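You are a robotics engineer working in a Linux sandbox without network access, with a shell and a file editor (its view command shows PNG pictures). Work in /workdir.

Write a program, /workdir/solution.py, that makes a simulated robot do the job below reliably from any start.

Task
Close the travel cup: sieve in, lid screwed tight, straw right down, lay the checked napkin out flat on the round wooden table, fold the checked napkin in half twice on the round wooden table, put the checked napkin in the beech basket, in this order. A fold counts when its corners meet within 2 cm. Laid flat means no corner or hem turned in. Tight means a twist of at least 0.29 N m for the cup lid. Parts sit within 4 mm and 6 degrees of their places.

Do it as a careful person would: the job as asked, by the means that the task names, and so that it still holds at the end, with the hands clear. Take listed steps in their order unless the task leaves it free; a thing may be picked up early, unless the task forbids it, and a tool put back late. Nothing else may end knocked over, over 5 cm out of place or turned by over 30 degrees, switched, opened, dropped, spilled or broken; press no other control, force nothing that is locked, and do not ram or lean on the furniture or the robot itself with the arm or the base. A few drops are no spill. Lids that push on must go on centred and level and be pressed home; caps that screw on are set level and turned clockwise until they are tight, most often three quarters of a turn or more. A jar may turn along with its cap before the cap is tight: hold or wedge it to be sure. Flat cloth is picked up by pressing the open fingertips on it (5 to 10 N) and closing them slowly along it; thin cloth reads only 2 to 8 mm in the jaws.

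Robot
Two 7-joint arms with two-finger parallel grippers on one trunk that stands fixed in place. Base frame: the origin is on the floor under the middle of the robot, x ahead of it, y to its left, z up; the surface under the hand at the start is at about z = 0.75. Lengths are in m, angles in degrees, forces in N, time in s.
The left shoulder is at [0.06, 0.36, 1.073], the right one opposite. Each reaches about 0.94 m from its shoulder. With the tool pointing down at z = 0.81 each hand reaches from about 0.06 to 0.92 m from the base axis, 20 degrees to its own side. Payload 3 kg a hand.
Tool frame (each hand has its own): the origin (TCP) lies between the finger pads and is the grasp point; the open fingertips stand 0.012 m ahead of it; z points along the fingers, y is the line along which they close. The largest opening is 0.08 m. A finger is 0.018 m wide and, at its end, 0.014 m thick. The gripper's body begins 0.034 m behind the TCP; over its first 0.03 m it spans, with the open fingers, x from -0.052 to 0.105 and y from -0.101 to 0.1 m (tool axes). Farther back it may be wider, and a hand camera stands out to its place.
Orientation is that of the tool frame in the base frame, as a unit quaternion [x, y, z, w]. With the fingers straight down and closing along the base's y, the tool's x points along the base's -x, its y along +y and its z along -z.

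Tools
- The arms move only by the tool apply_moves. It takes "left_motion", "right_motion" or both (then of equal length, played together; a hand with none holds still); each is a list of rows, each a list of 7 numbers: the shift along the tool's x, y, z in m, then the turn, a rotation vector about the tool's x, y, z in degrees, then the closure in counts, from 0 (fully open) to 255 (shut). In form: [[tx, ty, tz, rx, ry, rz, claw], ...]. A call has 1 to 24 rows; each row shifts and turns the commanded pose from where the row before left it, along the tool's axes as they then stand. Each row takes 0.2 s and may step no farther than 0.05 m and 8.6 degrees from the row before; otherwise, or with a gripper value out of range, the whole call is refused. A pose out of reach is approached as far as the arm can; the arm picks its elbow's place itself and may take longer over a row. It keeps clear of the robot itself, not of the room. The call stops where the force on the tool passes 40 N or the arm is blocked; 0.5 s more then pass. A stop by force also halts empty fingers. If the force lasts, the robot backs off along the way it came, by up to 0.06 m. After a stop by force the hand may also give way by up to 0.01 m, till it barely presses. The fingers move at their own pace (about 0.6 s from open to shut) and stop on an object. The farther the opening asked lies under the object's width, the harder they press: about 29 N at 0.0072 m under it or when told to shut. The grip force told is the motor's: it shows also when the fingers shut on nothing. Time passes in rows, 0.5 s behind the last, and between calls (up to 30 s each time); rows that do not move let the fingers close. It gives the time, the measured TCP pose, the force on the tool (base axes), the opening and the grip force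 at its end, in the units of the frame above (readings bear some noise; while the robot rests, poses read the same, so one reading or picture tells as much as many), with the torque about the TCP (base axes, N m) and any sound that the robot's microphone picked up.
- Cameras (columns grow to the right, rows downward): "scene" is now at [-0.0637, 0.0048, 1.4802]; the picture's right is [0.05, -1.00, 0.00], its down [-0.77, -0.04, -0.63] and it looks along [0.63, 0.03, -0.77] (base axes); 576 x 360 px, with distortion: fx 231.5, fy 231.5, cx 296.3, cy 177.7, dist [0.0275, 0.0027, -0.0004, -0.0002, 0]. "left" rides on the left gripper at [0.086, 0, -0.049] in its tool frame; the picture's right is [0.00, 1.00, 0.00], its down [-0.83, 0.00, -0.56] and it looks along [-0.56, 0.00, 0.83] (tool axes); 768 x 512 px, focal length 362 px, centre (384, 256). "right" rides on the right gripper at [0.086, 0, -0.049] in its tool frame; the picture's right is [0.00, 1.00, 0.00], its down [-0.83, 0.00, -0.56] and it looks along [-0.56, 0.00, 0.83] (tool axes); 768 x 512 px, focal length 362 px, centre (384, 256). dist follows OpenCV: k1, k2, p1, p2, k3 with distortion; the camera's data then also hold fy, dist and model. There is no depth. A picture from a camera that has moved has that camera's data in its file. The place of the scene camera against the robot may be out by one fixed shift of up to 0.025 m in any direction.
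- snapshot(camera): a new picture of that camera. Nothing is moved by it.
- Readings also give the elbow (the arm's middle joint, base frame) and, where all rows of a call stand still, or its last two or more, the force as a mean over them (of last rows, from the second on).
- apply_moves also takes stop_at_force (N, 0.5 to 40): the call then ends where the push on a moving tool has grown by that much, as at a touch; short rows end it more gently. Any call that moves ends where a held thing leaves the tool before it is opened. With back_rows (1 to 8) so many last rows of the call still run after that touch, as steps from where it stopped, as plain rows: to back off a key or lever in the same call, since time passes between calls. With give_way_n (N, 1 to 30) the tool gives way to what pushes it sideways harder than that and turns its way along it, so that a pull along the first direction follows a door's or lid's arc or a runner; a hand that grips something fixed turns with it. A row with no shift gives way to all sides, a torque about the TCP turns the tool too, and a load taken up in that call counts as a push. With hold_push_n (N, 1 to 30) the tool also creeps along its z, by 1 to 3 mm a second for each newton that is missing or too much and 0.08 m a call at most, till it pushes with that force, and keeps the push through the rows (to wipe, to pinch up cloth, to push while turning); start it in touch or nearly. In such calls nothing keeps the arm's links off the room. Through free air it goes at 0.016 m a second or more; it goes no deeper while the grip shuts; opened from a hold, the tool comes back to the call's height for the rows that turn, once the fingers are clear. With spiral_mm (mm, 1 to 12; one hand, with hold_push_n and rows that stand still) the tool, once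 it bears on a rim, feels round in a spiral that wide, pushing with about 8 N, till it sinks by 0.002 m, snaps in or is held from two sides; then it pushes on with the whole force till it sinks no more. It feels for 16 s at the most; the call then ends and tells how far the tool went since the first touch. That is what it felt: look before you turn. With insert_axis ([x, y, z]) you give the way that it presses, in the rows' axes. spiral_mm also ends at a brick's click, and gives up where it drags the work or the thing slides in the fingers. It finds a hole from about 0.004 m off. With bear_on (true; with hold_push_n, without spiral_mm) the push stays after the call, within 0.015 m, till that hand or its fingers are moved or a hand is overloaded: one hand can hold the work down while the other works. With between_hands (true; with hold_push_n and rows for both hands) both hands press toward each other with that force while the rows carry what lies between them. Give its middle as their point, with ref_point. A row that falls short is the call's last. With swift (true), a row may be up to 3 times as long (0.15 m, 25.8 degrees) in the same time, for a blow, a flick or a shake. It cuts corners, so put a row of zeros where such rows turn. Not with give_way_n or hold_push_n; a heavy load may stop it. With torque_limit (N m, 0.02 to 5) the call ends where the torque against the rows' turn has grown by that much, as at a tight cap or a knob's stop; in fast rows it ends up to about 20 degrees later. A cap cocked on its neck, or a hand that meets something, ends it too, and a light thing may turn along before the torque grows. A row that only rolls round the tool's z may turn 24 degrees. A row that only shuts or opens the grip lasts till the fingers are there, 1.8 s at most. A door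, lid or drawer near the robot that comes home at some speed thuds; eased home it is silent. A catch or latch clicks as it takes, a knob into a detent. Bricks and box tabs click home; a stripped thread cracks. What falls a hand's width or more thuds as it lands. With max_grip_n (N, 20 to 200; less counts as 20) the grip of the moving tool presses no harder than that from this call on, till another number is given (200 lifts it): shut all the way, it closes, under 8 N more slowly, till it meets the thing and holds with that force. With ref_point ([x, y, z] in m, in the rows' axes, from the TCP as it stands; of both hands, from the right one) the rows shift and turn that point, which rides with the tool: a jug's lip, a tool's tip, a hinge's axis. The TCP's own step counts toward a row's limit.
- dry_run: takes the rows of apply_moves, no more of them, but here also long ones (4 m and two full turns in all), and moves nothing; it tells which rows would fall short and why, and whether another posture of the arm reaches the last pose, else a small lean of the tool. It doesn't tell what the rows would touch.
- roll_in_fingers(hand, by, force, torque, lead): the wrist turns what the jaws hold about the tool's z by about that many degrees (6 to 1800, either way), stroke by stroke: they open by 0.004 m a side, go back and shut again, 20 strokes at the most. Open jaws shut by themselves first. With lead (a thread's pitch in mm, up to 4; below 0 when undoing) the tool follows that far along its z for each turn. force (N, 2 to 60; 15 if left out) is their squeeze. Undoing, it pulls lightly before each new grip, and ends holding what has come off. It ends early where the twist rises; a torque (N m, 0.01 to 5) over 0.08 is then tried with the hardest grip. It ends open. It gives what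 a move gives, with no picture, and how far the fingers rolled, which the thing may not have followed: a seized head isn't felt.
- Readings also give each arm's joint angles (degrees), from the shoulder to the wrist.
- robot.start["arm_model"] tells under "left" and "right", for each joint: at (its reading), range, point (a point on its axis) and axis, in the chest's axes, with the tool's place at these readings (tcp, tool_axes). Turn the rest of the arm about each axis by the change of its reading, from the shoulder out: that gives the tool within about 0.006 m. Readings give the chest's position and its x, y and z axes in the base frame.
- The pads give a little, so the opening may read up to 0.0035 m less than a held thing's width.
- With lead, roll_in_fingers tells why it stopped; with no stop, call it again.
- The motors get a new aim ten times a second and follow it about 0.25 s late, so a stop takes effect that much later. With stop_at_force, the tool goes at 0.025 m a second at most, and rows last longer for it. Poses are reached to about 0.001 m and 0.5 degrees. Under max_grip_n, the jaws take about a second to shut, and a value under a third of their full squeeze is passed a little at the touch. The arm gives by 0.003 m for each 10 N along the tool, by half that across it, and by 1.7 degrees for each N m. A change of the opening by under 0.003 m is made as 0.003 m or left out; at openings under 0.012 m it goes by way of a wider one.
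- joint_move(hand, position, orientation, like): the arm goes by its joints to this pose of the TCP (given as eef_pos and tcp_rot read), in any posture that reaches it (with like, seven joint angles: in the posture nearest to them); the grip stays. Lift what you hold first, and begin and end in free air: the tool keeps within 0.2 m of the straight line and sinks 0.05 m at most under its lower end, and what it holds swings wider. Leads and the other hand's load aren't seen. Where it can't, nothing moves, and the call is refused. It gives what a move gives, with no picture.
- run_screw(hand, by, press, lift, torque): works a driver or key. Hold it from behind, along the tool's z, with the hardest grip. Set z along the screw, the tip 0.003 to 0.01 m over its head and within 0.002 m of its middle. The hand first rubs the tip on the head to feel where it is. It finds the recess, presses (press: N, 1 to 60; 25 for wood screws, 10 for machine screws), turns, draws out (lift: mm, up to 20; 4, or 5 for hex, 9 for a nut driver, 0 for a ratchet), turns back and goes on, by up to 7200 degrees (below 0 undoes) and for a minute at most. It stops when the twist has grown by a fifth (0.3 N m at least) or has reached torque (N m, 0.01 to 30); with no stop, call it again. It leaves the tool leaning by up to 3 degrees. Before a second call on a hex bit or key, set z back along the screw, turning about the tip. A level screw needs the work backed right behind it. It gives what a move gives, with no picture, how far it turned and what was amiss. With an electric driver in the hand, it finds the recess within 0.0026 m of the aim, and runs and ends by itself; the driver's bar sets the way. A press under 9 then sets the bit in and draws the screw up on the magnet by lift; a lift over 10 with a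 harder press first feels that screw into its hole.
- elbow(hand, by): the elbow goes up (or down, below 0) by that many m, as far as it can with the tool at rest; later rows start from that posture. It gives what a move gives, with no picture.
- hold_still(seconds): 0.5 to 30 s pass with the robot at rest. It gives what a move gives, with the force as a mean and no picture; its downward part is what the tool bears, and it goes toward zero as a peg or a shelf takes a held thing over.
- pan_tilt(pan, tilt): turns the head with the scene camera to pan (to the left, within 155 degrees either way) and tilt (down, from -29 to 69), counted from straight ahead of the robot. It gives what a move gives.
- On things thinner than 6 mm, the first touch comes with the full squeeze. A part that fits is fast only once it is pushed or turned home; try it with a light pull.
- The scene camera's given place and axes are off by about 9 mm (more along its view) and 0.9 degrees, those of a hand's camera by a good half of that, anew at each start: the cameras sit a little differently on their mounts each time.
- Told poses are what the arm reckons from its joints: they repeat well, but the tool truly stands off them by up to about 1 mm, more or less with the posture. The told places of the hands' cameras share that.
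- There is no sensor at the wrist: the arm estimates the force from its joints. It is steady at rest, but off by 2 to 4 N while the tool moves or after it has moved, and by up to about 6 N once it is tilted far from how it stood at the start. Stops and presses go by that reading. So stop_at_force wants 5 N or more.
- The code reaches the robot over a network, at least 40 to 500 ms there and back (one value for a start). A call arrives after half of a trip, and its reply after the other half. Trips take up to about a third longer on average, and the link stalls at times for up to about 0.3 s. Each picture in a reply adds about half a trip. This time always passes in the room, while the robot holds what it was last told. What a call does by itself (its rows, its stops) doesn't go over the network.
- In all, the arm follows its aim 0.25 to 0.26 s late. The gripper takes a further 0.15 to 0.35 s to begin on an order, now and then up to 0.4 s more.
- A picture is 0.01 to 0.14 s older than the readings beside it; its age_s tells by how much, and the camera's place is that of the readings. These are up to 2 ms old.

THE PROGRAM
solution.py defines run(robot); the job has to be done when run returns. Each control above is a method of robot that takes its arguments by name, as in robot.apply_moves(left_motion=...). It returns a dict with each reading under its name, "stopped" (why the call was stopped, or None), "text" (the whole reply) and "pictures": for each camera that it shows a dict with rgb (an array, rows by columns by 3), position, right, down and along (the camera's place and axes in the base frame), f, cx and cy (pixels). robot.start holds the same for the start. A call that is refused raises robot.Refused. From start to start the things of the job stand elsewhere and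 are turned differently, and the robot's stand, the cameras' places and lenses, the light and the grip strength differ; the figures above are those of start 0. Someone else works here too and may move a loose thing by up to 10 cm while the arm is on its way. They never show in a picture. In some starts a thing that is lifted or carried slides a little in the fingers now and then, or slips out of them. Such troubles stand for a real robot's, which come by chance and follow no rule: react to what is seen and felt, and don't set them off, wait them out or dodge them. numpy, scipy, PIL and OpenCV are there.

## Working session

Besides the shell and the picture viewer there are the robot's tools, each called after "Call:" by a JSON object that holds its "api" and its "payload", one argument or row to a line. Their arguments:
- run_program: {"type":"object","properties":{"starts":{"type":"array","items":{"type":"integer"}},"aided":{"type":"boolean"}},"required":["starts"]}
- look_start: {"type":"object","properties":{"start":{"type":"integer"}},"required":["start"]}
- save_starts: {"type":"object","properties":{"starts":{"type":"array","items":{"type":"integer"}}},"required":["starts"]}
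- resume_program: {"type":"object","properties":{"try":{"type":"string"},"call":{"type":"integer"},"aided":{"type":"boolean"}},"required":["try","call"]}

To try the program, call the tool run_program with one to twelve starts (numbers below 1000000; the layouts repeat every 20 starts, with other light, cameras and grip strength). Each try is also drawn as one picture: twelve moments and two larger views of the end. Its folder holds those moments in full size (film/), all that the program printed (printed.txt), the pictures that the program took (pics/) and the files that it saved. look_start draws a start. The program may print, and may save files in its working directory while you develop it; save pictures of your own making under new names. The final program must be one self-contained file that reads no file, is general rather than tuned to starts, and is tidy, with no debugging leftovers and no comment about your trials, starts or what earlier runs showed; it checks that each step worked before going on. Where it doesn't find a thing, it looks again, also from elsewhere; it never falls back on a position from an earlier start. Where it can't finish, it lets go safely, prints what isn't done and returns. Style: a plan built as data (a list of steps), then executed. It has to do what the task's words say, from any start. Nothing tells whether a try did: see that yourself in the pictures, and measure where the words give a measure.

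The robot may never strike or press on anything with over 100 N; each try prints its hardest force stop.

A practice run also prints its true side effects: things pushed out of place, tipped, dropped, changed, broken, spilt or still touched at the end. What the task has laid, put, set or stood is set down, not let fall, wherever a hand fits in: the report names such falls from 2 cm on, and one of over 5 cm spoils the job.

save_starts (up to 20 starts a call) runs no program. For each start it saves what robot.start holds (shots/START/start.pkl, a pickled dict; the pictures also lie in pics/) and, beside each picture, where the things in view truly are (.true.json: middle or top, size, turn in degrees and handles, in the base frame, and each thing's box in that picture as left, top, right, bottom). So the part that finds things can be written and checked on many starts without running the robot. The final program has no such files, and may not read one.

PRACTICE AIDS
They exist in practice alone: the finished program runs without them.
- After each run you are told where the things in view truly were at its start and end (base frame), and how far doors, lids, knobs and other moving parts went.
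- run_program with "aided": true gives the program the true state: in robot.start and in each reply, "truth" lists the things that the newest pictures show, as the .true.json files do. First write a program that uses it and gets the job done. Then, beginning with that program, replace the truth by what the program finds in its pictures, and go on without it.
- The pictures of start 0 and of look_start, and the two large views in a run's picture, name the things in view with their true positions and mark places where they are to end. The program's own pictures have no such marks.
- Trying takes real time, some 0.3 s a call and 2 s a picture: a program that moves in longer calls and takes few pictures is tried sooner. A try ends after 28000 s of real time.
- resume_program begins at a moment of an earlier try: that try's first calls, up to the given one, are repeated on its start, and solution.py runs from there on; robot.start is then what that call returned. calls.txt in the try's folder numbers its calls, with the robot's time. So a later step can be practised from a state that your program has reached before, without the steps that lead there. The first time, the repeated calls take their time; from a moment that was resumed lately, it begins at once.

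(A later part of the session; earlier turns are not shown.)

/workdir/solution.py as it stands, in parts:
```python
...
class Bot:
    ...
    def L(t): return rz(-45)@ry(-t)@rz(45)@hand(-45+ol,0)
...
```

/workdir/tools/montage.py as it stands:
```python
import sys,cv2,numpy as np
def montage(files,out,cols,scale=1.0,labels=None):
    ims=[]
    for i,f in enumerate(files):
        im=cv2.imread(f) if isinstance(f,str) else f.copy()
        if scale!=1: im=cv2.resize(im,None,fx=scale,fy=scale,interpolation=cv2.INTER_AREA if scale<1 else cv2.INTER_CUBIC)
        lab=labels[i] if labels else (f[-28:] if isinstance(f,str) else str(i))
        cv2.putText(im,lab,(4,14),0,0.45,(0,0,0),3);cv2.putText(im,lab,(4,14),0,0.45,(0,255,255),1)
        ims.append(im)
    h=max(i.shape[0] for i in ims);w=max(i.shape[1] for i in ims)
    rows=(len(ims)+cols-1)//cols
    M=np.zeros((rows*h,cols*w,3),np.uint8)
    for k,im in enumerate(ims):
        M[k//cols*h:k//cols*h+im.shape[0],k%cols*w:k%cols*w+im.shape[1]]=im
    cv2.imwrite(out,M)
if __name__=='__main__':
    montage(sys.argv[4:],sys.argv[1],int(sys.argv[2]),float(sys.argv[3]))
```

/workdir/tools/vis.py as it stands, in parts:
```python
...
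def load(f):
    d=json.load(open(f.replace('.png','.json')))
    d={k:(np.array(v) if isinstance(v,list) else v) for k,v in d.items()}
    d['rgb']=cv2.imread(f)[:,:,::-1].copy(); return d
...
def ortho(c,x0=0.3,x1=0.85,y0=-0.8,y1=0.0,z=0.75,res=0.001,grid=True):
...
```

Call:
{"api": "run_program", "payload": {
  "starts": [0,2,3,6,8,14,16,4,11,9],
  "aided": true
}}

```text
start 0: the program ran to its end; ended at 77 s after 36 calls; force stops 1, the hardest at 46 N; side effects: none; picture: runs/005_start0/film.png
truly, at the start (base frame, m): travel cup middle [0.611, -0.141, 0.814], turned -90.0 degrees; pip sieve middle [0.708, -0.143, 0.773], turned -90.0 degrees; drinking straw middle [0.711, -0.056, 0.849], turned -90.0 degrees; cup lid middle [0.611, -0.054, 0.774], turned -90.0 degrees; checked napkin middle [0.548, -0.379, 0.767], its own corners [[0.65, -0.32, 0.752], [0.642, -0.41, 0.751], [0.563, -0.534, 0.751], [0.457, -0.339, 0.752]], 32% lying open; round wooden table top [0.833, -0.381, 0.75], turned -90.0 degrees; beech basket inside top [0.651, -0.656, 0.755], turned -90.0 degrees; cup tray middle [0.656, -0.101, 0.772], turned -90.0 degrees
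truly, at the end (base frame, m): travel cup middle [0.611, -0.141, 0.814], turned -90.0 degrees; pip sieve middle [0.708, -0.143, 0.773], turned -90.0 degrees; drinking straw middle [0.711, -0.056, 0.849], turned -90.0 degrees; cup lid middle [0.611, -0.054, 0.774], turned -90.0 degrees; checked napkin middle [0.593, -0.472, 0.763], its own corners [[0.496, -0.434, 0.751], [0.706, -0.526, 0.751], [0.397, -0.52, 0.761], [0.679, -0.538, 0.75]], 30% lying open; round wooden table top [0.833, -0.381, 0.75], turned -90.0 degrees; beech basket inside top [0.657, -0.653, 0.755], turned -92.0 degrees; beech basket middle [0.657, -0.653, 0.77], turned -92.0 degrees; cup tray middle [0.656, -0.101, 0.772], turned -90.0 degrees
right 0.0; right 0.0; left 0.0092; right 0.0; right 0.0018;

start 2: the program ran to its end; ended at 55 s after 27 calls; force stops 0; side effects: none; picture: runs/005_start2/film.png
truly, at the start (base frame, m): travel cup middle [0.611, -0.141, 0.814], turned -90.0 degrees; pip sieve middle [0.708, -0.143, 0.773], turned -90.0 degrees; drinking straw middle [0.711, -0.056, 0.849], turned -90.0 degrees; cup lid middle [0.611, -0.054, 0.774], turned -90.0 degrees; checked napkin middle [0.548, -0.379, 0.767], its own corners [[0.65, -0.32, 0.752], [0.642, -0.41, 0.751], [0.563, -0.534, 0.751], [0.457, -0.339, 0.752]], 32% lying open; round wooden table top [0.833, -0.381, 0.75], turned -90.0 degrees; beech basket inside top [0.651, -0.656, 0.755], turned -90.0 degrees; cup tray middle [0.656, -0.101, 0.772], turned -90.0 degrees
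truly, at the end (base frame, m): travel cup middle [0.611, -0.141, 0.814], turned -90.0 degrees; pip sieve middle [0.708, -0.143, 0.773], turned -90.0 degrees; drinking straw middle [0.711, -0.056, 0.849], turned -90.0 degrees; cup lid middle [0.611, -0.054, 0.774], turned -90.0 degrees; checked napkin middle [0.613, -0.468, 0.764], its own corners [[0.601, -0.41, 0.751], [0.699, -0.535, 0.751], [0.395, -0.51, 0.752], [0.69, -0.419, 0.751]], 27% lying open; round wooden table top [0.833, -0.381, 0.75], turned -90.0 degrees; beech basket inside top [0.651, -0.656, 0.755], turned -90.0 degrees; cup tray middle [0.656, -0.101, 0.772], turned -90.0 degrees; beech basket middle [0.651, -0.656, 0.77], turned -90.0 degrees
right 0.0015; left 0.0015; right 0.0019;

start 3: the program ran to its end; ended at 86 s after 27 calls; force stops 0; side effects: none; picture: runs/005_start3/film.png
truly, at the start (base frame, m): travel cup middle [0.611, -0.141, 0.814], turned -90.0 degrees; pip sieve middle [0.708, -0.143, 0.773], turned -90.0 degrees; drinking straw middle [0.711, -0.056, 0.849], turned -90.0 degrees; cup lid middle [0.611, -0.054, 0.774], turned -90.0 degrees; checked napkin middle [0.548, -0.379, 0.767], its own corners [[0.65, -0.32, 0.752], [0.642, -0.41, 0.751], [0.563, -0.534, 0.751], [0.457, -0.339, 0.752]], 32% lying open; round wooden table top [0.833, -0.381, 0.75], turned -90.0 degrees; beech basket inside top [0.651, -0.656, 0.755], turned -90.0 degrees; cup tray middle [0.656, -0.101, 0.772], turned -90.0 degrees
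truly, at the end (base frame, m): travel cup middle [0.611, -0.141, 0.814], turned -90.0 degrees; pip sieve middle [0.708, -0.143, 0.773], turned -90.0 degrees; drinking straw middle [0.711, -0.056, 0.849], turned -90.0 degrees; cup lid middle [0.611, -0.054, 0.774], turned -90.0 degrees; checked napkin middle [0.54, -0.343, 0.756], its own corners [[0.658, -0.237, 0.751], [0.715, -0.467, 0.751], [0.398, -0.514, 0.751], [0.403, -0.205, 0.751]], 69% lying open; round wooden table top [0.833, -0.381, 0.75], turned -90.0 degrees; beech basket inside top [0.651, -0.656, 0.755], turned -90.0 degrees; cup tray middle [0.656, -0.101, 0.772], turned -90.0 degrees; beech basket middle [0.651, -0.656, 0.77], turned -90.0 degrees
right 0.0023; left 0.0023; right 0.0027;

start 6: the program ran to its end; ended at 73 s after 31 calls; force stops 0; side effects: none; picture: runs/005_start6/film.png
truly, at the start (base frame, m): travel cup middle [0.611, -0.141, 0.814], turned -90.0 degrees; pip sieve middle [0.708, -0.143, 0.773], turned -90.0 degrees; drinking straw middle [0.711, -0.056, 0.849], turned -90.0 degrees; cup lid middle [0.611, -0.054, 0.774], turned -90.0 degrees; checked napkin middle [0.548, -0.379, 0.767], its own corners [[0.65, -0.32, 0.752], [0.642, -0.41, 0.751], [0.563, -0.534, 0.751], [0.457, -0.339, 0.752]], 32% lying open; round wooden table top [0.833, -0.381, 0.75], turned -90.0 degrees; beech basket inside top [0.651, -0.656, 0.755], turned -90.0 degrees; cup tray middle [0.656, -0.101, 0.772], turned -90.0 degrees
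truly, at the end (base frame, m): travel cup middle [0.611, -0.141, 0.814], turned -90.0 degrees; pip sieve middle [0.708, -0.143, 0.773], turned -90.0 degrees; drinking straw middle [0.711, -0.056, 0.849], turned -90.0 degrees; cup lid middle [0.611, -0.054, 0.774], turned -90.0 degrees; checked napkin middle [0.541, -0.36, 0.751], its own corners [[0.713, -0.197, 0.751], [0.699, -0.524, 0.751], [0.379, -0.519, 0.751], [0.394, -0.204, 0.757]], 97% lying open; round wooden table top [0.833, -0.381, 0.75], turned -90.0 degrees; beech basket inside top [0.651, -0.656, 0.755], turned -90.0 degrees; cup tray middle [0.656, -0.101, 0.772], turned -90.0 degrees; beech basket middle [0.651, -0.656, 0.77], turned -90.0 degrees
right 0.0021; left 0.0022; right 0.0; right 0.0017;

start 8: the program ran to its end; ended at 71 s after 31 calls; force stops 1, the hardest at 40 N; side effects: none; picture: runs/005_start8/film.png
truly, at the start (base frame, m): travel cup middle [0.611, -0.141, 0.814], turned -90.0 degrees; pip sieve middle [0.708, -0.143, 0.773], turned -90.0 degrees; drinking straw middle [0.711, -0.056, 0.849], turned -90.0 degrees; cup lid middle [0.611, -0.054, 0.774], turned -90.0 degrees; checked napkin middle [0.548, -0.379, 0.767], its own corners [[0.65, -0.32, 0.752], [0.642, -0.41, 0.751], [0.563, -0.534, 0.751], [0.457, -0.339, 0.752]], 32% lying open; round wooden table top [0.833, -0.381, 0.75], turned -90.0 degrees; beech basket inside top [0.651, -0.656, 0.755], turned -90.0 degrees; cup tray middle [0.656, -0.101, 0.772], turned -90.0 degrees
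truly, at the end (base frame, m): travel cup middle [0.611, -0.141, 0.814], turned -90.0 degrees; pip sieve middle [0.708, -0.143, 0.773], turned -90.0 degrees; drinking straw middle [0.711, -0.056, 0.849], turned -90.0 degrees; cup lid middle [0.611, -0.054, 0.774], turned -90.0 degrees; checked napkin middle [0.519, -0.259, 0.764], its own corners [[0.607, -0.207, 0.765], [0.668, -0.323, 0.752], [0.582, -0.24, 0.751], [0.419, -0.248, 0.751]], 31% lying open; round wooden table top [0.833, -0.381, 0.75], turned -90.0 degrees; beech basket inside top [0.651, -0.656, 0.755], turned -90.0 degrees; cup tray middle [0.656, -0.101, 0.772], turned -90.0 degrees; beech basket middle [0.651, -0.656, 0.77], turned -90.0 degrees
right 0.0; right 0.0064; left 0.0018; right 0.017;

start 14: the program ran to its end; ended at 93 s after 31 calls; force stops 1, the hardest at 40 N; side effects: none; picture: runs/005_start14/film.png
truly, at the start (base frame, m): travel cup middle [0.611, -0.141, 0.814], turned -90.0 degrees; pip sieve middle [0.708, -0.143, 0.773], turned -90.0 degrees; drinking straw middle [0.711, -0.056, 0.849], turned -90.0 degrees; cup lid middle [0.611, -0.054, 0.774], turned -90.0 degrees; checked napkin middle [0.548, -0.379, 0.767], its own corners [[0.65, -0.32, 0.752], [0.642, -0.41, 0.751], [0.563, -0.534, 0.751], [0.457, -0.339, 0.752]], 32% lying open; round wooden table top [0.833, -0.381, 0.75], turned -90.0 degrees; beech basket inside top [0.651, -0.656, 0.755], turned -90.0 degrees; cup tray middle [0.656, -0.101, 0.772], turned -90.0 degrees
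truly, at the end (base frame, m): travel cup middle [0.611, -0.141, 0.814], turned -90.0 degrees; pip sieve middle [0.708, -0.143, 0.773], turned -90.0 degrees; drinking straw middle [0.711, -0.056, 0.849], turned -90.0 degrees; cup lid middle [0.611, -0.054, 0.774], turned -90.0 degrees; checked napkin middle [0.548, -0.238, 0.762], its own corners [[0.607, -0.323, 0.751], [0.734, -0.222, 0.751], [0.572, -0.209, 0.751], [0.475, -0.27, 0.768]], 41% lying open; round wooden table top [0.833, -0.381, 0.75], turned -90.0 degrees; beech basket inside top [0.651, -0.656, 0.755], turned -90.0 degrees; beech basket middle [0.651, -0.656, 0.77], turned -90.0 degrees; cup tray middle [0.656, -0.101, 0.772], turned -90.0 degrees
right 0.0; right 0.0015; left 0.002; right 0.0015;

start 16: the program ran to its end; ended at 64 s after 32 calls; force stops 0; side effects: none; picture: runs/005_start16/film.png
truly, at the start (base frame, m): travel cup middle [0.611, -0.141, 0.814], turned -90.0 degrees; pip sieve middle [0.708, -0.143, 0.773], turned -90.0 degrees; drinking straw middle [0.711, -0.056, 0.849], turned -90.0 degrees; cup lid middle [0.611, -0.054, 0.774], turned -90.0 degrees; checked napkin middle [0.548, -0.379, 0.767], its own corners [[0.65, -0.32, 0.752], [0.642, -0.41, 0.751], [0.563, -0.534, 0.751], [0.457, -0.339, 0.752]], 32% lying open; round wooden table top [0.833, -0.381, 0.75], turned -90.0 degrees; beech basket inside top [0.651, -0.656, 0.755], turned -90.0 degrees; cup tray middle [0.656, -0.101, 0.772], turned -90.0 degrees
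truly, at the end (base frame, m): travel cup middle [0.611, -0.141, 0.814], turned -90.0 degrees; pip sieve middle [0.708, -0.143, 0.773], turned -90.0 degrees; drinking straw middle [0.711, -0.056, 0.849], turned -90.0 degrees; cup lid middle [0.611, -0.054, 0.774], turned -90.0 degrees; checked napkin middle [0.587, -0.249, 0.766], its own corners [[0.555, -0.191, 0.751], [0.672, -0.343, 0.751], [0.652, -0.19, 0.767], [0.38, -0.218, 0.772]], 30% lying open; round wooden table top [0.833, -0.381, 0.75], turned -90.0 degrees; beech basket inside top [0.651, -0.656, 0.755], turned -90.0 degrees; cup tray middle [0.656, -0.101, 0.772], turned -90.0 degrees; beech basket middle [0.651, -0.656, 0.77], turned -90.0 degrees
right 0.0018; left 0.0018; right 0.0; right 0.0;

start 4: the program ran to its end; ended at 71 s after 32 calls; force stops 0; side effects: none; picture: runs/005_start4/film.png
truly, at the start (base frame, m): travel cup middle [0.611, -0.091, 0.814], turned -90.0 degrees; pip sieve middle [0.708, -0.093, 0.773], turned -90.0 degrees; drinking straw middle [0.711, -0.006, 0.849], turned -90.0 degrees; cup lid middle [0.611, -0.004, 0.774], turned -90.0 degrees; checked napkin middle [0.548, -0.329, 0.767], its own corners [[0.65, -0.27, 0.752], [0.642, -0.36, 0.751], [0.563, -0.484, 0.751], [0.457, -0.289, 0.752]], 32% lying open; round wooden table top [0.833, -0.331, 0.75], turned -90.0 degrees; beech basket inside top [0.651, -0.606, 0.755], turned -90.0 degrees
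truly, at the end (base frame, m): travel cup middle [0.611, -0.091, 0.814], turned -90.0 degrees; pip sieve middle [0.708, -0.093, 0.773], turned -90.0 degrees; drinking straw middle [0.711, -0.006, 0.849], turned -90.0 degrees; cup lid middle [0.611, -0.004, 0.774], turned -90.0 degrees; checked napkin middle [0.565, -0.195, 0.767], its own corners [[0.675, -0.193, 0.751], [0.592, -0.21, 0.751], [0.579, -0.178, 0.752], [0.392, -0.174, 0.751]], 26% lying open; round wooden table top [0.833, -0.331, 0.75], turned -90.0 degrees; beech basket inside top [0.651, -0.606, 0.755], turned -90.0 degrees; beech basket middle [0.651, -0.606, 0.77], turned -90.0 degrees; cup tray middle [0.656, -0.051, 0.772], turned -90.0 degrees
right 0.0021; left 0.0021; right 0.0; right 0.0;

start 11: the program ran to its end; ended at 95 s after 41 calls; force stops 1, the hardest at 40 N; side effects: none; picture: runs/005_start11/film.png
truly, at the start (base frame, m): travel cup middle [0.611, -0.091, 0.814], turned -90.0 degrees; pip sieve middle [0.708, -0.093, 0.773], turned -90.0 degrees; drinking straw middle [0.711, -0.006, 0.849], turned -90.0 degrees; cup lid middle [0.611, -0.004, 0.774], turned -90.0 degrees; checked napkin middle [0.548, -0.329, 0.767], its own corners [[0.65, -0.27, 0.752], [0.642, -0.36, 0.751], [0.563, -0.484, 0.751], [0.457, -0.289, 0.752]], 32% lying open; round wooden table top [0.833, -0.331, 0.75], turned -90.0 degrees; beech basket inside top [0.651, -0.606, 0.755], turned -90.0 degrees; cup tray middle [0.656, -0.051, 0.772], turned -90.0 degrees
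truly, at the end (base frame, m): travel cup middle [0.611, -0.091, 0.814], turned -90.0 degrees; pip sieve middle [0.708, -0.093, 0.773], turned -90.0 degrees; drinking straw middle [0.711, -0.006, 0.849], turned -90.0 degrees; cup lid middle [0.611, -0.004, 0.774], turned -90.0 degrees; checked napkin middle [0.589, -0.445, 0.77], its own corners [[0.552, -0.369, 0.783], [0.619, -0.493, 0.791], [0.39, -0.467, 0.756], [0.641, -0.524, 0.756]], 31% lying open; beech basket inside top [0.655, -0.603, 0.755], turned -91.0 degrees; beech basket middle [0.655, -0.603, 0.77], turned -91.0 degrees; cup tray middle [0.656, -0.051, 0.772], turned -90.0 degrees
right 0.0; right 0.0; left 0.0; left 0.0; right 0.0; right 0.0015;

start 9: the program ran to its end; ended at 63 s after 27 calls; force stops 0; side effects: none; picture: runs/005_start9/film.png
truly, at the start (base frame, m): travel cup middle [0.661, -0.091, 0.814], turned -90.0 degrees; pip sieve middle [0.758, -0.093, 0.773], turned -90.0 degrees; drinking straw middle [0.761, -0.006, 0.849], turned -90.0 degrees; cup lid middle [0.661, -0.004, 0.774], turned -90.0 degrees; checked napkin middle [0.598, -0.329, 0.767], its own corners [[0.7, -0.27, 0.752], [0.692, -0.36, 0.751], [0.613, -0.484, 0.751], [0.507, -0.289, 0.752]], 32% lying open; round wooden table top [0.883, -0.331, 0.75], turned -90.0 degrees; beech basket inside top [0.701, -0.606, 0.755], turned -90.0 degrees
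truly, at the end (base frame, m): travel cup middle [0.661, -0.091, 0.814], turned -90.0 degrees; pip sieve middle [0.758, -0.093, 0.773], turned -90.0 degrees; drinking straw middle [0.761, -0.006, 0.849], turned -90.0 degrees; cup lid middle [0.661, -0.004, 0.774], turned -90.0 degrees; checked napkin middle [0.647, -0.184, 0.767], its own corners [[0.704, -0.189, 0.752], [0.696, -0.255, 0.751], [0.599, -0.225, 0.751], [0.441, -0.159, 0.757]], 38% lying open; round wooden table top [0.883, -0.331, 0.75], turned -90.0 degrees; beech basket inside top [0.701, -0.606, 0.755], turned -90.0 degrees; cup tray middle [0.706, -0.051, 0.772], turned -90.0 degrees; beech basket middle [0.701, -0.606, 0.77], turned -90.0 degrees
right 0.0015; left 0.0019; right 0.0015;
```

```bash
cd /workdir; python3 tools/montage.py tmp/a.png 4 0.55 $(for s in 0 2 3 6 8 14 16 4 11 9; do ls runs/005_start$s/pics/*.png | sed -n '6p;$p'; done)
```

```text
(no output)
```

View /workdir/tmp/a.png

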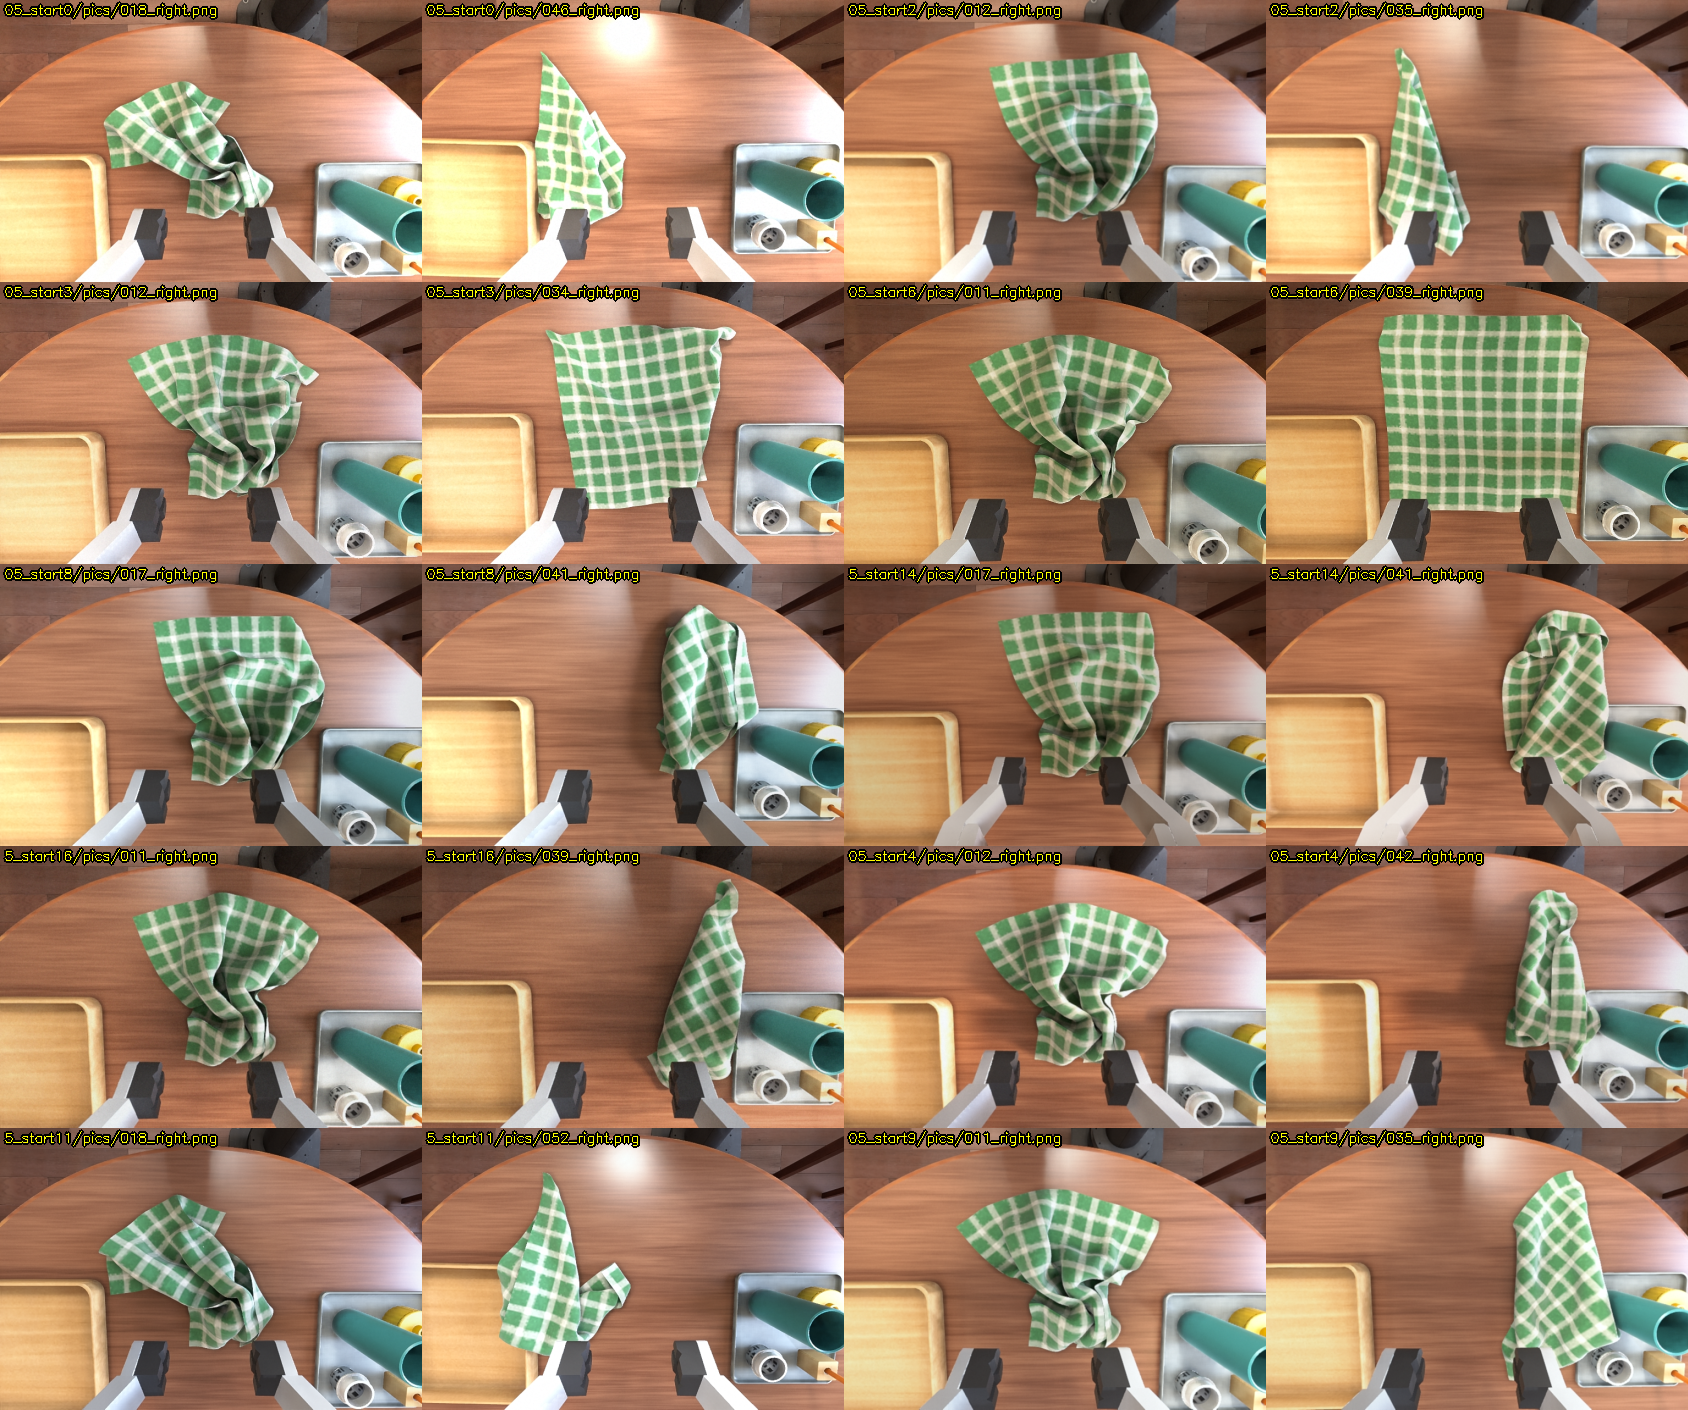

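```bash
cd /workdir; cat > tools/short.sh <<'E'
#!/bin/bash
sed 's/real=[0-9.]* //; s/ q=\[[^]]*\]//; s/stopped in row/row/; s/ (\(left\|right\) hand)//; s/the force on the tool //; s/ by as m.*//' "$@"
E
chmod +x tools/short.sh; for s in 2 9 14; do echo == $s; tools/short.sh runs/005_start$s/log.txt | grep -v snap | tail -n +3| head -32| cut -c1-135; done
```

```text
== 2
t=5.0 right p=[0.4651, -0.3683, 0.7695] F=[-0.7, -0.2, 0.8] w=0.036 g=0.1 
t=6.2 right p=[0.4652, -0.3686, 0.7648] F=[0.3, -0.2, 1.1] w=0.036 g=0.0 row 3: changed
t=10.2 right p=[0.4658, -0.3677, 0.7644] F=[1.1, -1.0, 5.3] w=0.0015 g=36.2 
t=13.1 right p=[0.45, -0.21, 0.7658] F=[-1.4, -0.5, 1.2] w=0.0015 g=35.9 
t=18.4 right p=[0.5413, -0.3711, 0.9942] F=[1.9, -0.1, 1.7] w=0.0394 g=0.1 
NAP [[0.644, -0.326, 0.765], [0.647, -0.403, 0.751], [0.401, -0.477, 0.751], [0.415, -0.263, 0.751]] 0.46 0.8
dirs [-173.  127.   55.  115.]
t=20.0 right p=[0.4997, -0.5499, 0.9801] F=[0.8, 0.4, 1.1] w=0.0394 g=0.0 
t=22.0 left p=[0.4191, -0.2005, 0.98] F=[2.3, 1.9, 1.0] w=0.08 g=0.1 
t=23.8 left p=[0.4024, -0.2367, 0.77] F=[-1.9, 0.8, 1.6] w=0.036 g=0.1 
t=25.3 left p=[0.4038, -0.237, 0.7639] F=[-2.5, -0.5, 1.6] w=0.036 g=0.0 row 5: changed
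t=28.7 left p=[0.4035, -0.2363, 0.7639] F=[-1.3, 0.8, 6.9] w=0.0015 g=35.6 
t=29.5 left p=[0.403, -0.2355, 0.7794] F=[0.0, 0.6, 0.2] w=0.0015 g=35.5 
t=31.9 right p=[0.4181, -0.452, 0.7698] F=[1.1, 0.1, 0.9] w=0.0366 g=0.0 
t=33.1 right p=[0.4177, -0.4521, 0.7638] F=[0.8, -1.5, 1.6] w=0.0366 g=0.1 row 3: changed
t=35.7 right p=[0.4181, -0.4521, 0.7639] F=[0.2, 1.6, 2.1] w=0.0019 g=35.8 
t=39.7 left p=[0.4442, -0.2352, 1.0482] F=[-0.2, 0.9, 0.1] w=0.0 g=22.9 row 18: the held thing left the tool; the commanded 
t=39.7 right p=[0.4482, -0.4815, 1.0467] F=[0.4, -0.5, 0.0] w=0.0019 g=36.7 row 18: the held thing left the tool; the commanded 
NAP scene [[0.484, -0.271, 0.751], [0.449, -0.515, 0.752], [0.432, -0.499, 1.033], [0.457, -0.39, 0.752]] 0.27 1.043 real 1.4
t=43.2 left p=[0.709, -0.2375, 1.1002] F=[1.1, 0.3, 1.4] w=0.0 g=22.4 
t=43.2 right p=[0.7098, -0.4931, 1.1002] F=[0.2, 0.2, 0.5] w=0.0019 g=35.8 
NAP scene [[0.648, -0.399, 0.751], [0.689, -0.511, 0.805], [0.692, -0.51, 1.087], [0.745, -0.39, 0.8]] 0.15 1.097 real 1.4
t=48.6 left p=[0.4107, -0.2365, 0.7703] F=[1.6, 2.2, 1.2] w=0.0 g=22.8 
t=48.6 right p=[0.4116, -0.4918, 0.77] F=[2.2, -0.1, -0.8] w=0.0019 g=36.4 
NAP left [[0.601, -0.41, 0.751], [0.699, -0.534, 0.751], [0.394, -0.509, 0.756], [0.69, -0.42, 0.751]] 0.26 0.792 real 2.1
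NAP right [[0.601, -0.41, 0.751], [0.699, -0.534, 0.751], [0.394, -0.509, 0.756], [0.69, -0.42, 0.751]] 0.26 0.792 real 1.4
t=54.4 left p=[0.3493, 0.0492, 0.9995] F=[1.4, -1.8, 0.1] w=0.04 g=0.0 
t=54.4 right p=[0.5707, -0.3699, 1.0137] F=[1.7, 0.4, 0.5] w=0.04 g=0.0 
NAP [[0.601, -0.41, 0.751], [0.699, -0.535, 0.751], [0.395, -0.51, 0.752], [0.69, -0.419, 0.751]] 0.27 0.792
dirs [-52. 119.  39. 115.]
== 9
t=3.9 right p=[0.5103, -0.2972, 0.7706] F=[0.2, -1.1, -1.7] w=0.0303 g=0.0 
t=5.6 right p=[0.5098, -0.2961, 0.7639] F=[1.0, -1.1, 0.8] w=0.0303 g=0.1 row 4: changed
t=9.6 right p=[0.5099, -0.2963, 0.7637] F=[-2.1, 1.4, 6.7] w=0.0015 g=36.9 
t=13.1 right p=[0.4992, -0.1601, 0.7661] F=[0.1, -1.7, -1.3] w=0.0015 g=37.1 
t=18.0 right p=[0.5922, -0.3205, 0.9927] F=[1.3, -0.1, 0.2] w=0.0403 g=0.0 
NAP [[0.698, -0.279, 0.751], [0.695, -0.358, 0.751], [0.502, -0.468, 0.751], [0.495, -0.156, 0.76]] 0.44 0.799
dirs [176. 126.  80. -69.]
t=20.3 right p=[0.5504, -0.4993, 0.9797] F=[0.0, -0.1, -0.9] w=0.0403 g=0.1 
t=22.5 left p=[0.4701, -0.1503, 0.9796] F=[-1.1, 1.4, -1.2] w=0.0799 g=0.1 
t=25.7 left p=[0.498, -0.1635, 0.7706] F=[-2.8, -1.6, 0.0] w=0.03 g=0.2 
t=27.3 left p=[0.4981, -0.1638, 0.7638] F=[-1.3, -0.5, 2.3] w=0.03 g=0.1 row 4: changed
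t=31.1 left p=[0.4991, -0.1647, 0.7635] F=[-1.7, 0.1, 7.7] w=0.0019 g=36.3 
t=32.1 left p=[0.4977, -0.1632, 0.7798] F=[-1.3, 0.1, 0.0] w=0.0019 g=36.9 
t=34.3 right p=[0.5033, -0.4601, 0.7698] F=[-0.5, -2.0, 0.0] w=0.0303 g=0.0 
t=35.9 right p=[0.5033, -0.4606, 0.7637] F=[0.3, -1.2, -0.3] w=0.0303 g=0.0 row 4: changed
t=43.2 right p=[0.5038, -0.4604, 0.7632] F=[-0.7, -0.3, 5.9] w=0.0015 g=1.4 
t=47.0 left p=[0.5104, -0.172, 1.1298] F=[-0.9, -0.2, 0.0] w=0.0019 g=36.7 
t=47.0 right p=[0.5109, -0.4585, 1.1275] F=[-0.2, -2.4, -0.9] w=0.0 g=28.5 
NAP scene [[0.472, -0.086, 0.859], [0.619, -0.254, 0.751], [0.465, -0.242, 0.824], [0.515, -0.167, 1.133]] 0.17 1.134 real 1.9
t=50.9 left p=[0.7595, -0.1722, 1.1012] F=[-2.7, 1.8, -0.2] w=0.0019 g=37.4 
t=50.9 right p=[0.7602, -0.459, 1.1004] F=[-2.5, 0.5, 0.0] w=0.0 g=29.0 
NAP scene [[0.682, -0.205, 0.825], [0.701, -0.247, 0.751], [0.659, -0.211, 0.807], [0.762, -0.167, 1.103]] 0.16 1.104 real 2.0
t=56.8 left p=[0.4623, -0.1697, 0.7673] F=[-1.1, -0.8, 0.1] w=0.0019 g=37.1 
t=56.8 right p=[0.4603, -0.4565, 0.7706] F=[-0.2, 0.0, 0.9] w=0.0 g=28.8 
NAP left [[0.702, -0.19, 0.752], [0.696, -0.255, 0.751], [0.599, -0.225, 0.751], [0.466, -0.166, 0.77]] 0.37 0.824 real 3.0
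NAP right [[0.702, -0.19, 0.752], [0.696, -0.255, 0.751], [0.599, -0.225, 0.751], [0.466, -0.166, 0.77]] 0.37 0.824 real 2.5
t=62.1 left p=[0.3988, 0.0997, 0.9998] F=[-0.7, -1.2, -0.9] w=0.0396 g=0.1 
t=62.1 right p=[0.6217, -0.3207, 1.0134] F=[0.8, -0.6, 0.0] w=0.04 g=0.1 
NAP [[0.704, -0.189, 0.752], [0.696, -0.255, 0.751], [0.599, -0.225, 0.751], [0.441, -0.159, 0.757]] 0.38 0.824
dirs [115.  72.  90. -30.]
== 14
t=5.0 right p=[0.4557, -0.3555, 0.7702] F=[-1.0, -2.4, 1.5] w=0.0398 g=0.0 
t=6.7 right p=[0.4568, -0.3557, 0.7641] F=[0.2, -2.7, 3.2] w=0.0398 g=0.1 row 4: changed
t=19.8 right p=[0.4568, -0.3553, 0.7639] F=[-1.9, -4.3, 7.1] w=0.0 g=10.7 
t=21.4 right p=[0.4567, -0.3554, 0.7924] F=[-0.6, -1.9, 1.7] w=0.04 g=0.0 
t=22.9 right p=[0.457, -0.3604, 0.77] F=[-0.6, -1.2, 2.5] w=0.04 g=0.1 
t=24.6 right p=[0.4581, -0.3599, 0.7644] F=[-2.0, -1.1, 3.7] w=0.04 g=0.1 row 4: changed
t=28.3 right p=[0.4577, -0.3594, 0.764] F=[-1.8, -1.7, 6.3] w=0.0015 g=27.0 
t=32.1 right p=[0.4488, -0.2103, 0.7656] F=[0.0, -1.5, 1.4] w=0.0015 g=26.0 
t=42.6 right p=[0.543, -0.3708, 0.9941] F=[-1.9, -0.8, 2.4] w=0.0396 g=0.1 
NAP [[0.647, -0.325, 0.762], [0.648, -0.403, 0.751], [0.39, -0.469, 0.751], [0.411, -0.269, 0.751]] 0.49 0.801
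dirs [-173.  138.   69.  115.]
t=45.3 right p=[0.5006, -0.5505, 0.9795] F=[-1.5, -0.9, 1.5] w=0.0396 g=0.1 
t=47.6 left p=[0.4202, -0.2001, 0.9799] F=[-1.6, 0.4, 1.3] w=0.0801 g=0.0 
t=50.9 left p=[0.4089, -0.2529, 0.7703] F=[0.1, 0.7, 0.7] w=0.0403 g=0.1 
t=52.7 left p=[0.4095, -0.2533, 0.7649] F=[-1.4, 0.5, 1.3] w=0.0403 g=0.1 row 4: changed
t=55.7 left p=[0.41, -0.2534, 0.7649] F=[1.1, 1.4, 7.2] w=0.002 g=25.3 
t=56.8 left p=[0.4092, -0.252, 0.7808] F=[-0.7, 2.2, 0.6] w=0.002 g=26.0 
t=61.1 right p=[0.39, -0.4528, 0.7697] F=[-0.9, -1.9, 1.6] w=0.0396 g=0.1 
t=62.8 right p=[0.3916, -0.4528, 0.7637] F=[-0.6, -3.1, 0.2] w=0.0396 g=0.0 row 3: changed
t=65.9 right p=[0.3914, -0.4527, 0.7637] F=[1.1, -1.1, 6.0] w=0.0015 g=28.0 
t=69.5 left p=[0.4302, -0.2497, 0.9767] F=[-1.0, 1.4, -0.8] w=0.0022 g=25.4 row 14: passed its limit at 4
t=69.5 right p=[0.4227, -0.4672, 0.9711] F=[0.3, -2.7, 2.0] w=0.0 g=22.0 row 14: passed its limit at 4
NAP scene [[0.584, -0.231, 0.751], [0.421, -0.407, 0.751], [0.412, -0.318, 0.799], [0.446, -0.223, 0.9]] 0.28 0.978 real 3.0
t=74.3 left p=[0.7088, -0.2276, 1.0994] F=[-0.8, 1.2, -0.1] w=0.0022 g=26.2 
t=74.3 right p=[0.709, -0.5018, 1.1005] F=[-0.4, -1.6, 0.2] w=0.0 g=21.9 
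NAP scene [[0.685, -0.3, 0.804], [0.75, -0.209, 0.751], [0.699, -0.242, 0.895], [0.745, -0.261, 1.04]] 0.12 1.109 real 2.4
t=80.5 left p=[0.4097, -0.2264, 0.7718] F=[-0.4, 0.0, 4.9] w=0.0026 g=27.6 
t=80.5 right p=[0.413, -0.5007, 0.7694] F=[0.5, -2.3, 0.8] w=0.0 g=22.1 
NAP left [[0.607, -0.323, 0.751], [0.734, -0.222, 0.751], [0.572, -0.209, 0.751], [0.474, -0.268, 0.77]] 0.41 0.795 real 3.5
NAP right [[0.607, -0.323, 0.751], [0.734, -0.222, 0.751], [0.572, -0.209, 0.751], [0.474, -0.268, 0.77]] 0.41 0.795 real 3.6
t=92.6 left p=[0.3503, 0.0503, 0.9988] F=[-0.7, 1.1, 1.1] w=0.0396 g=0.1 
t=92.6 right p=[0.5701, -0.3706, 1.0143] F=[-1.9, -2.2, 0.4] w=0.04 g=0.1 
```

```bash
cd /workdir; python3 -c "
import sys; sys.path.insert(0,'tools')
from vis import *
ims=[];L=[]
for s in [2,3,6,16,9]:
    fs=sorted(glob.glob(f'runs/005_start{s}/pics/*.png'))[3:]
    for f in [fs[0],fs[1],fs[-3]]:
        ims.append(cv2.imread(f)[212:512,184:584]); L.append(f[5:].replace('pics/',''))
    c=load(fs[2]); dx,dy=(0.05,0.05) if s==9 else (0,0)
    ims.append(ortho(c,0.38+dx,0.53+dx,-0.36+dy,-0.16+dy,res=0.0005)); L.append('after')
montage(ims,'tmp/a.png',4,1,L)
montage([ortho(load(sorted(glob.glob(f'runs/005_start{s}/pics/*.png'))[-1]),0.35,0.75,-0.56,-0.16,res=0.0005) for s in (3,6)],'tmp/b.png',2)
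"
```

```text
(no output)
```

View /workdir/tmp/a.png

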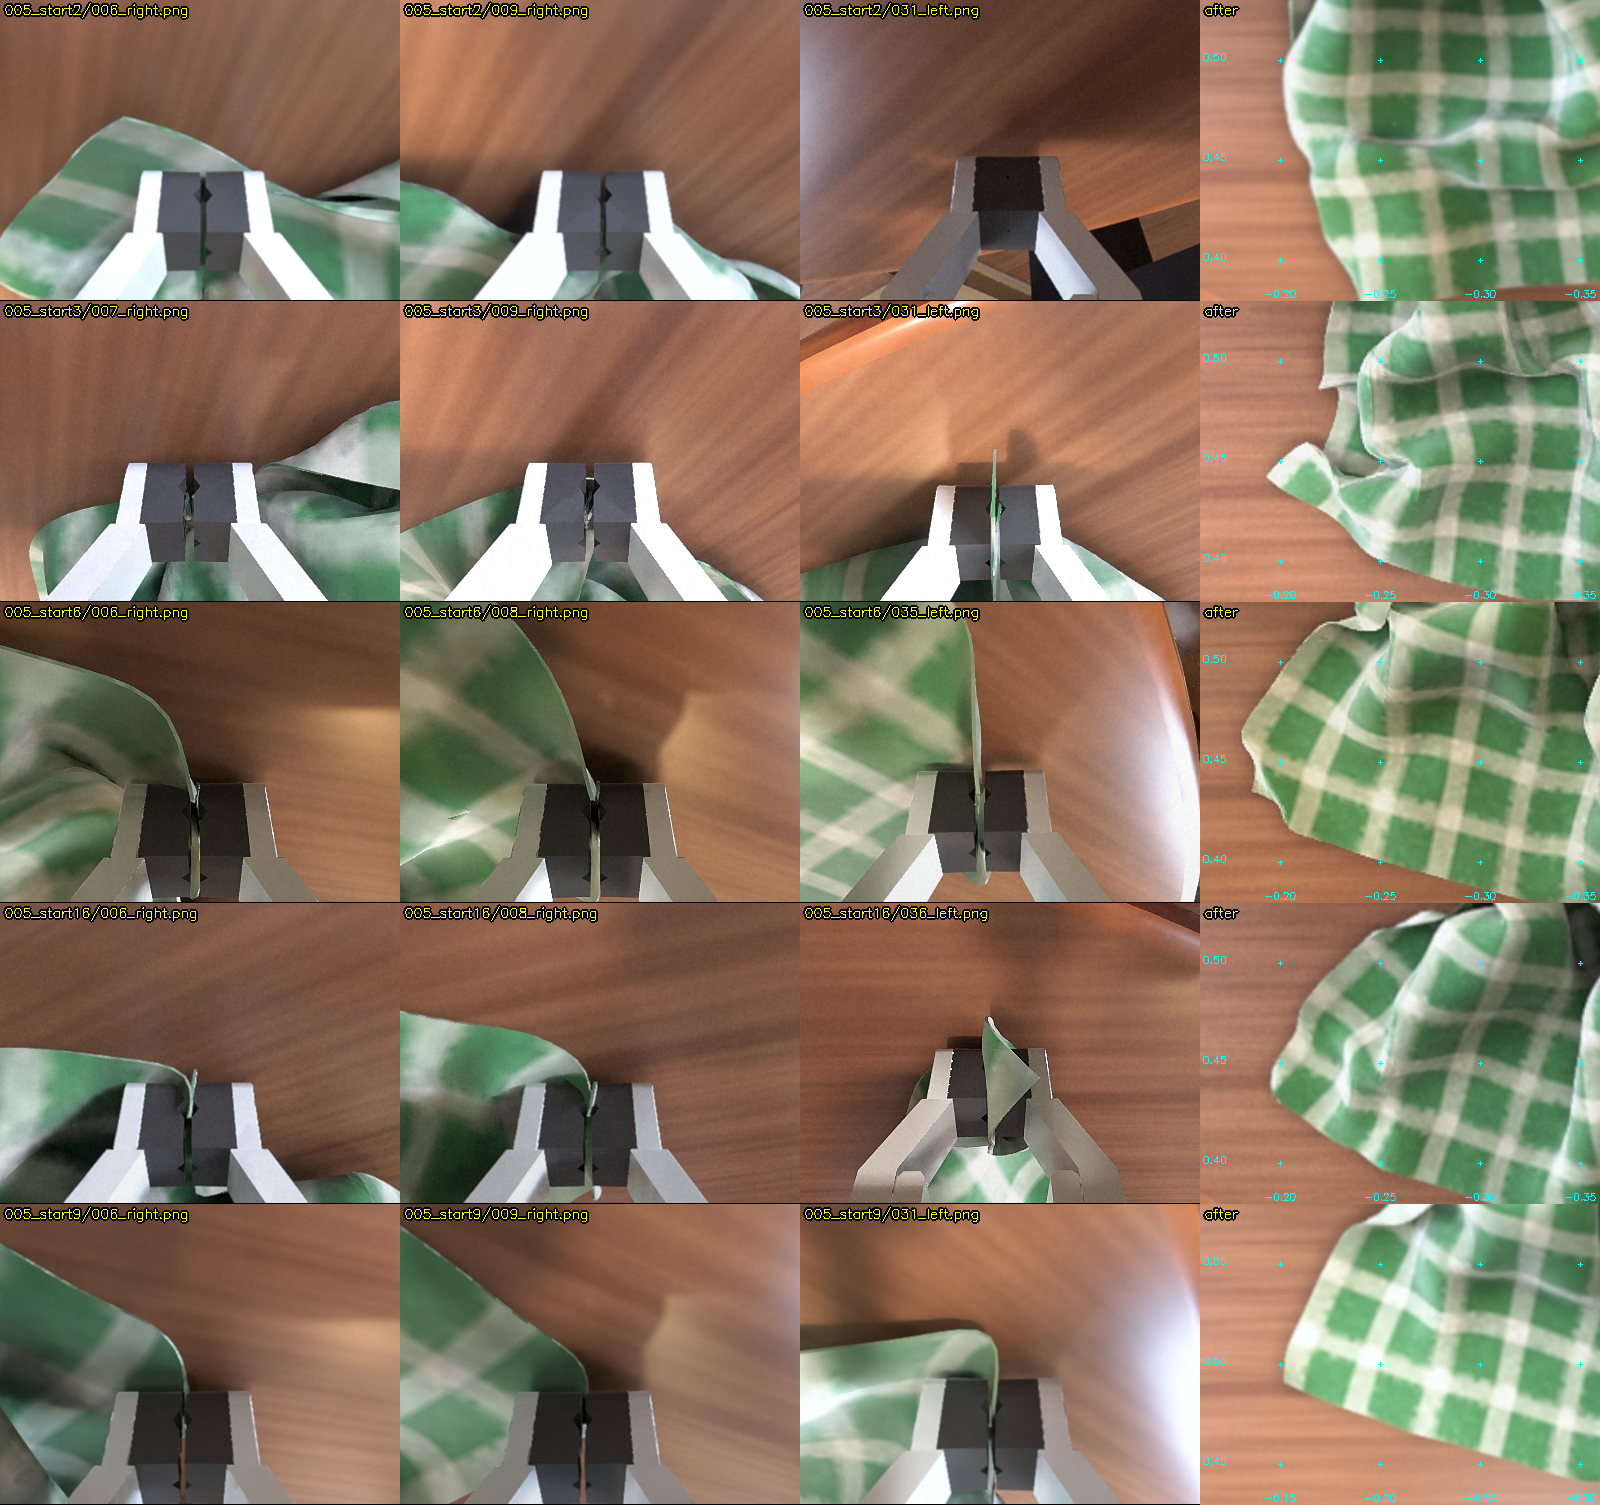

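View /workdir/tmp/b.png

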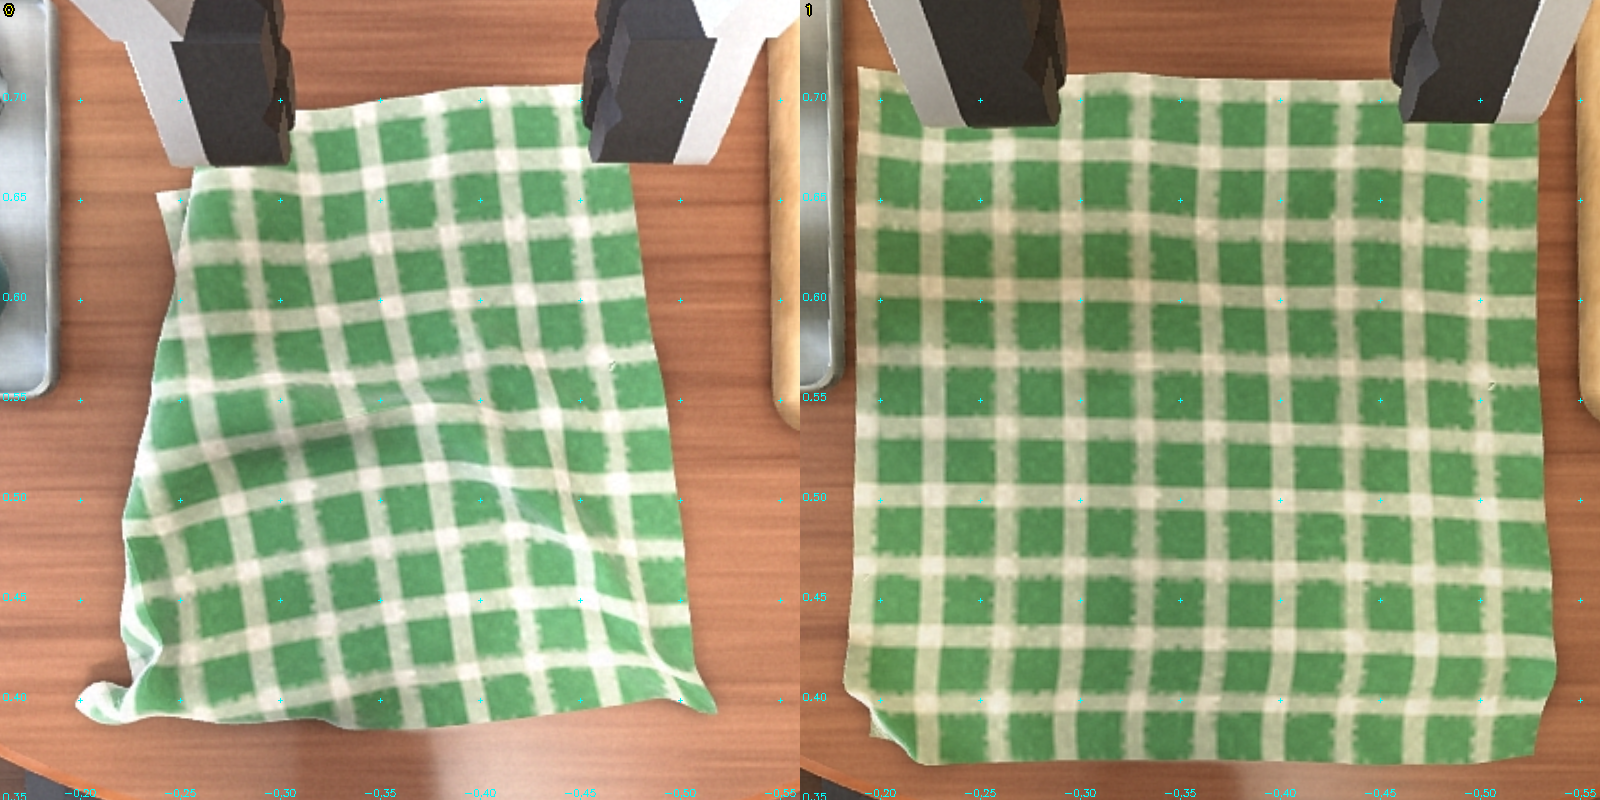

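```bash
cd /workdir
python3 -c "
import sys; sys.path.insert(0,'tools')
from vis import *
ims=[]
for s in [0,3,6,8,14,16,4,11,9]:
    c=load(sorted(glob.glob(f'runs/005_start{s}/pics/*.png'))[5]); 
    im=c['rgb'][20:420,100:700].astype(np.float32)+1
    R,G,B=cv2.GaussianBlur(im,(0,0),1).transpose(2,0,1)
    a=np.log(G/R); t=(2*G-R-B)/(R+G+B)
    f=lambda v,k:cv2.applyColorMap(np.clip(128+k*v,0,255).astype(np.uint8),cv2.COLORMAP_TURBO)
    if s in (0,4,11,6): ims+=[c['rgb'][20:420,100:700,::-1].copy(),f(a,300),f(t,1000)]
montage(ims,'tmp/a.png',3,0.8)
"
```

```text
(no output)
```

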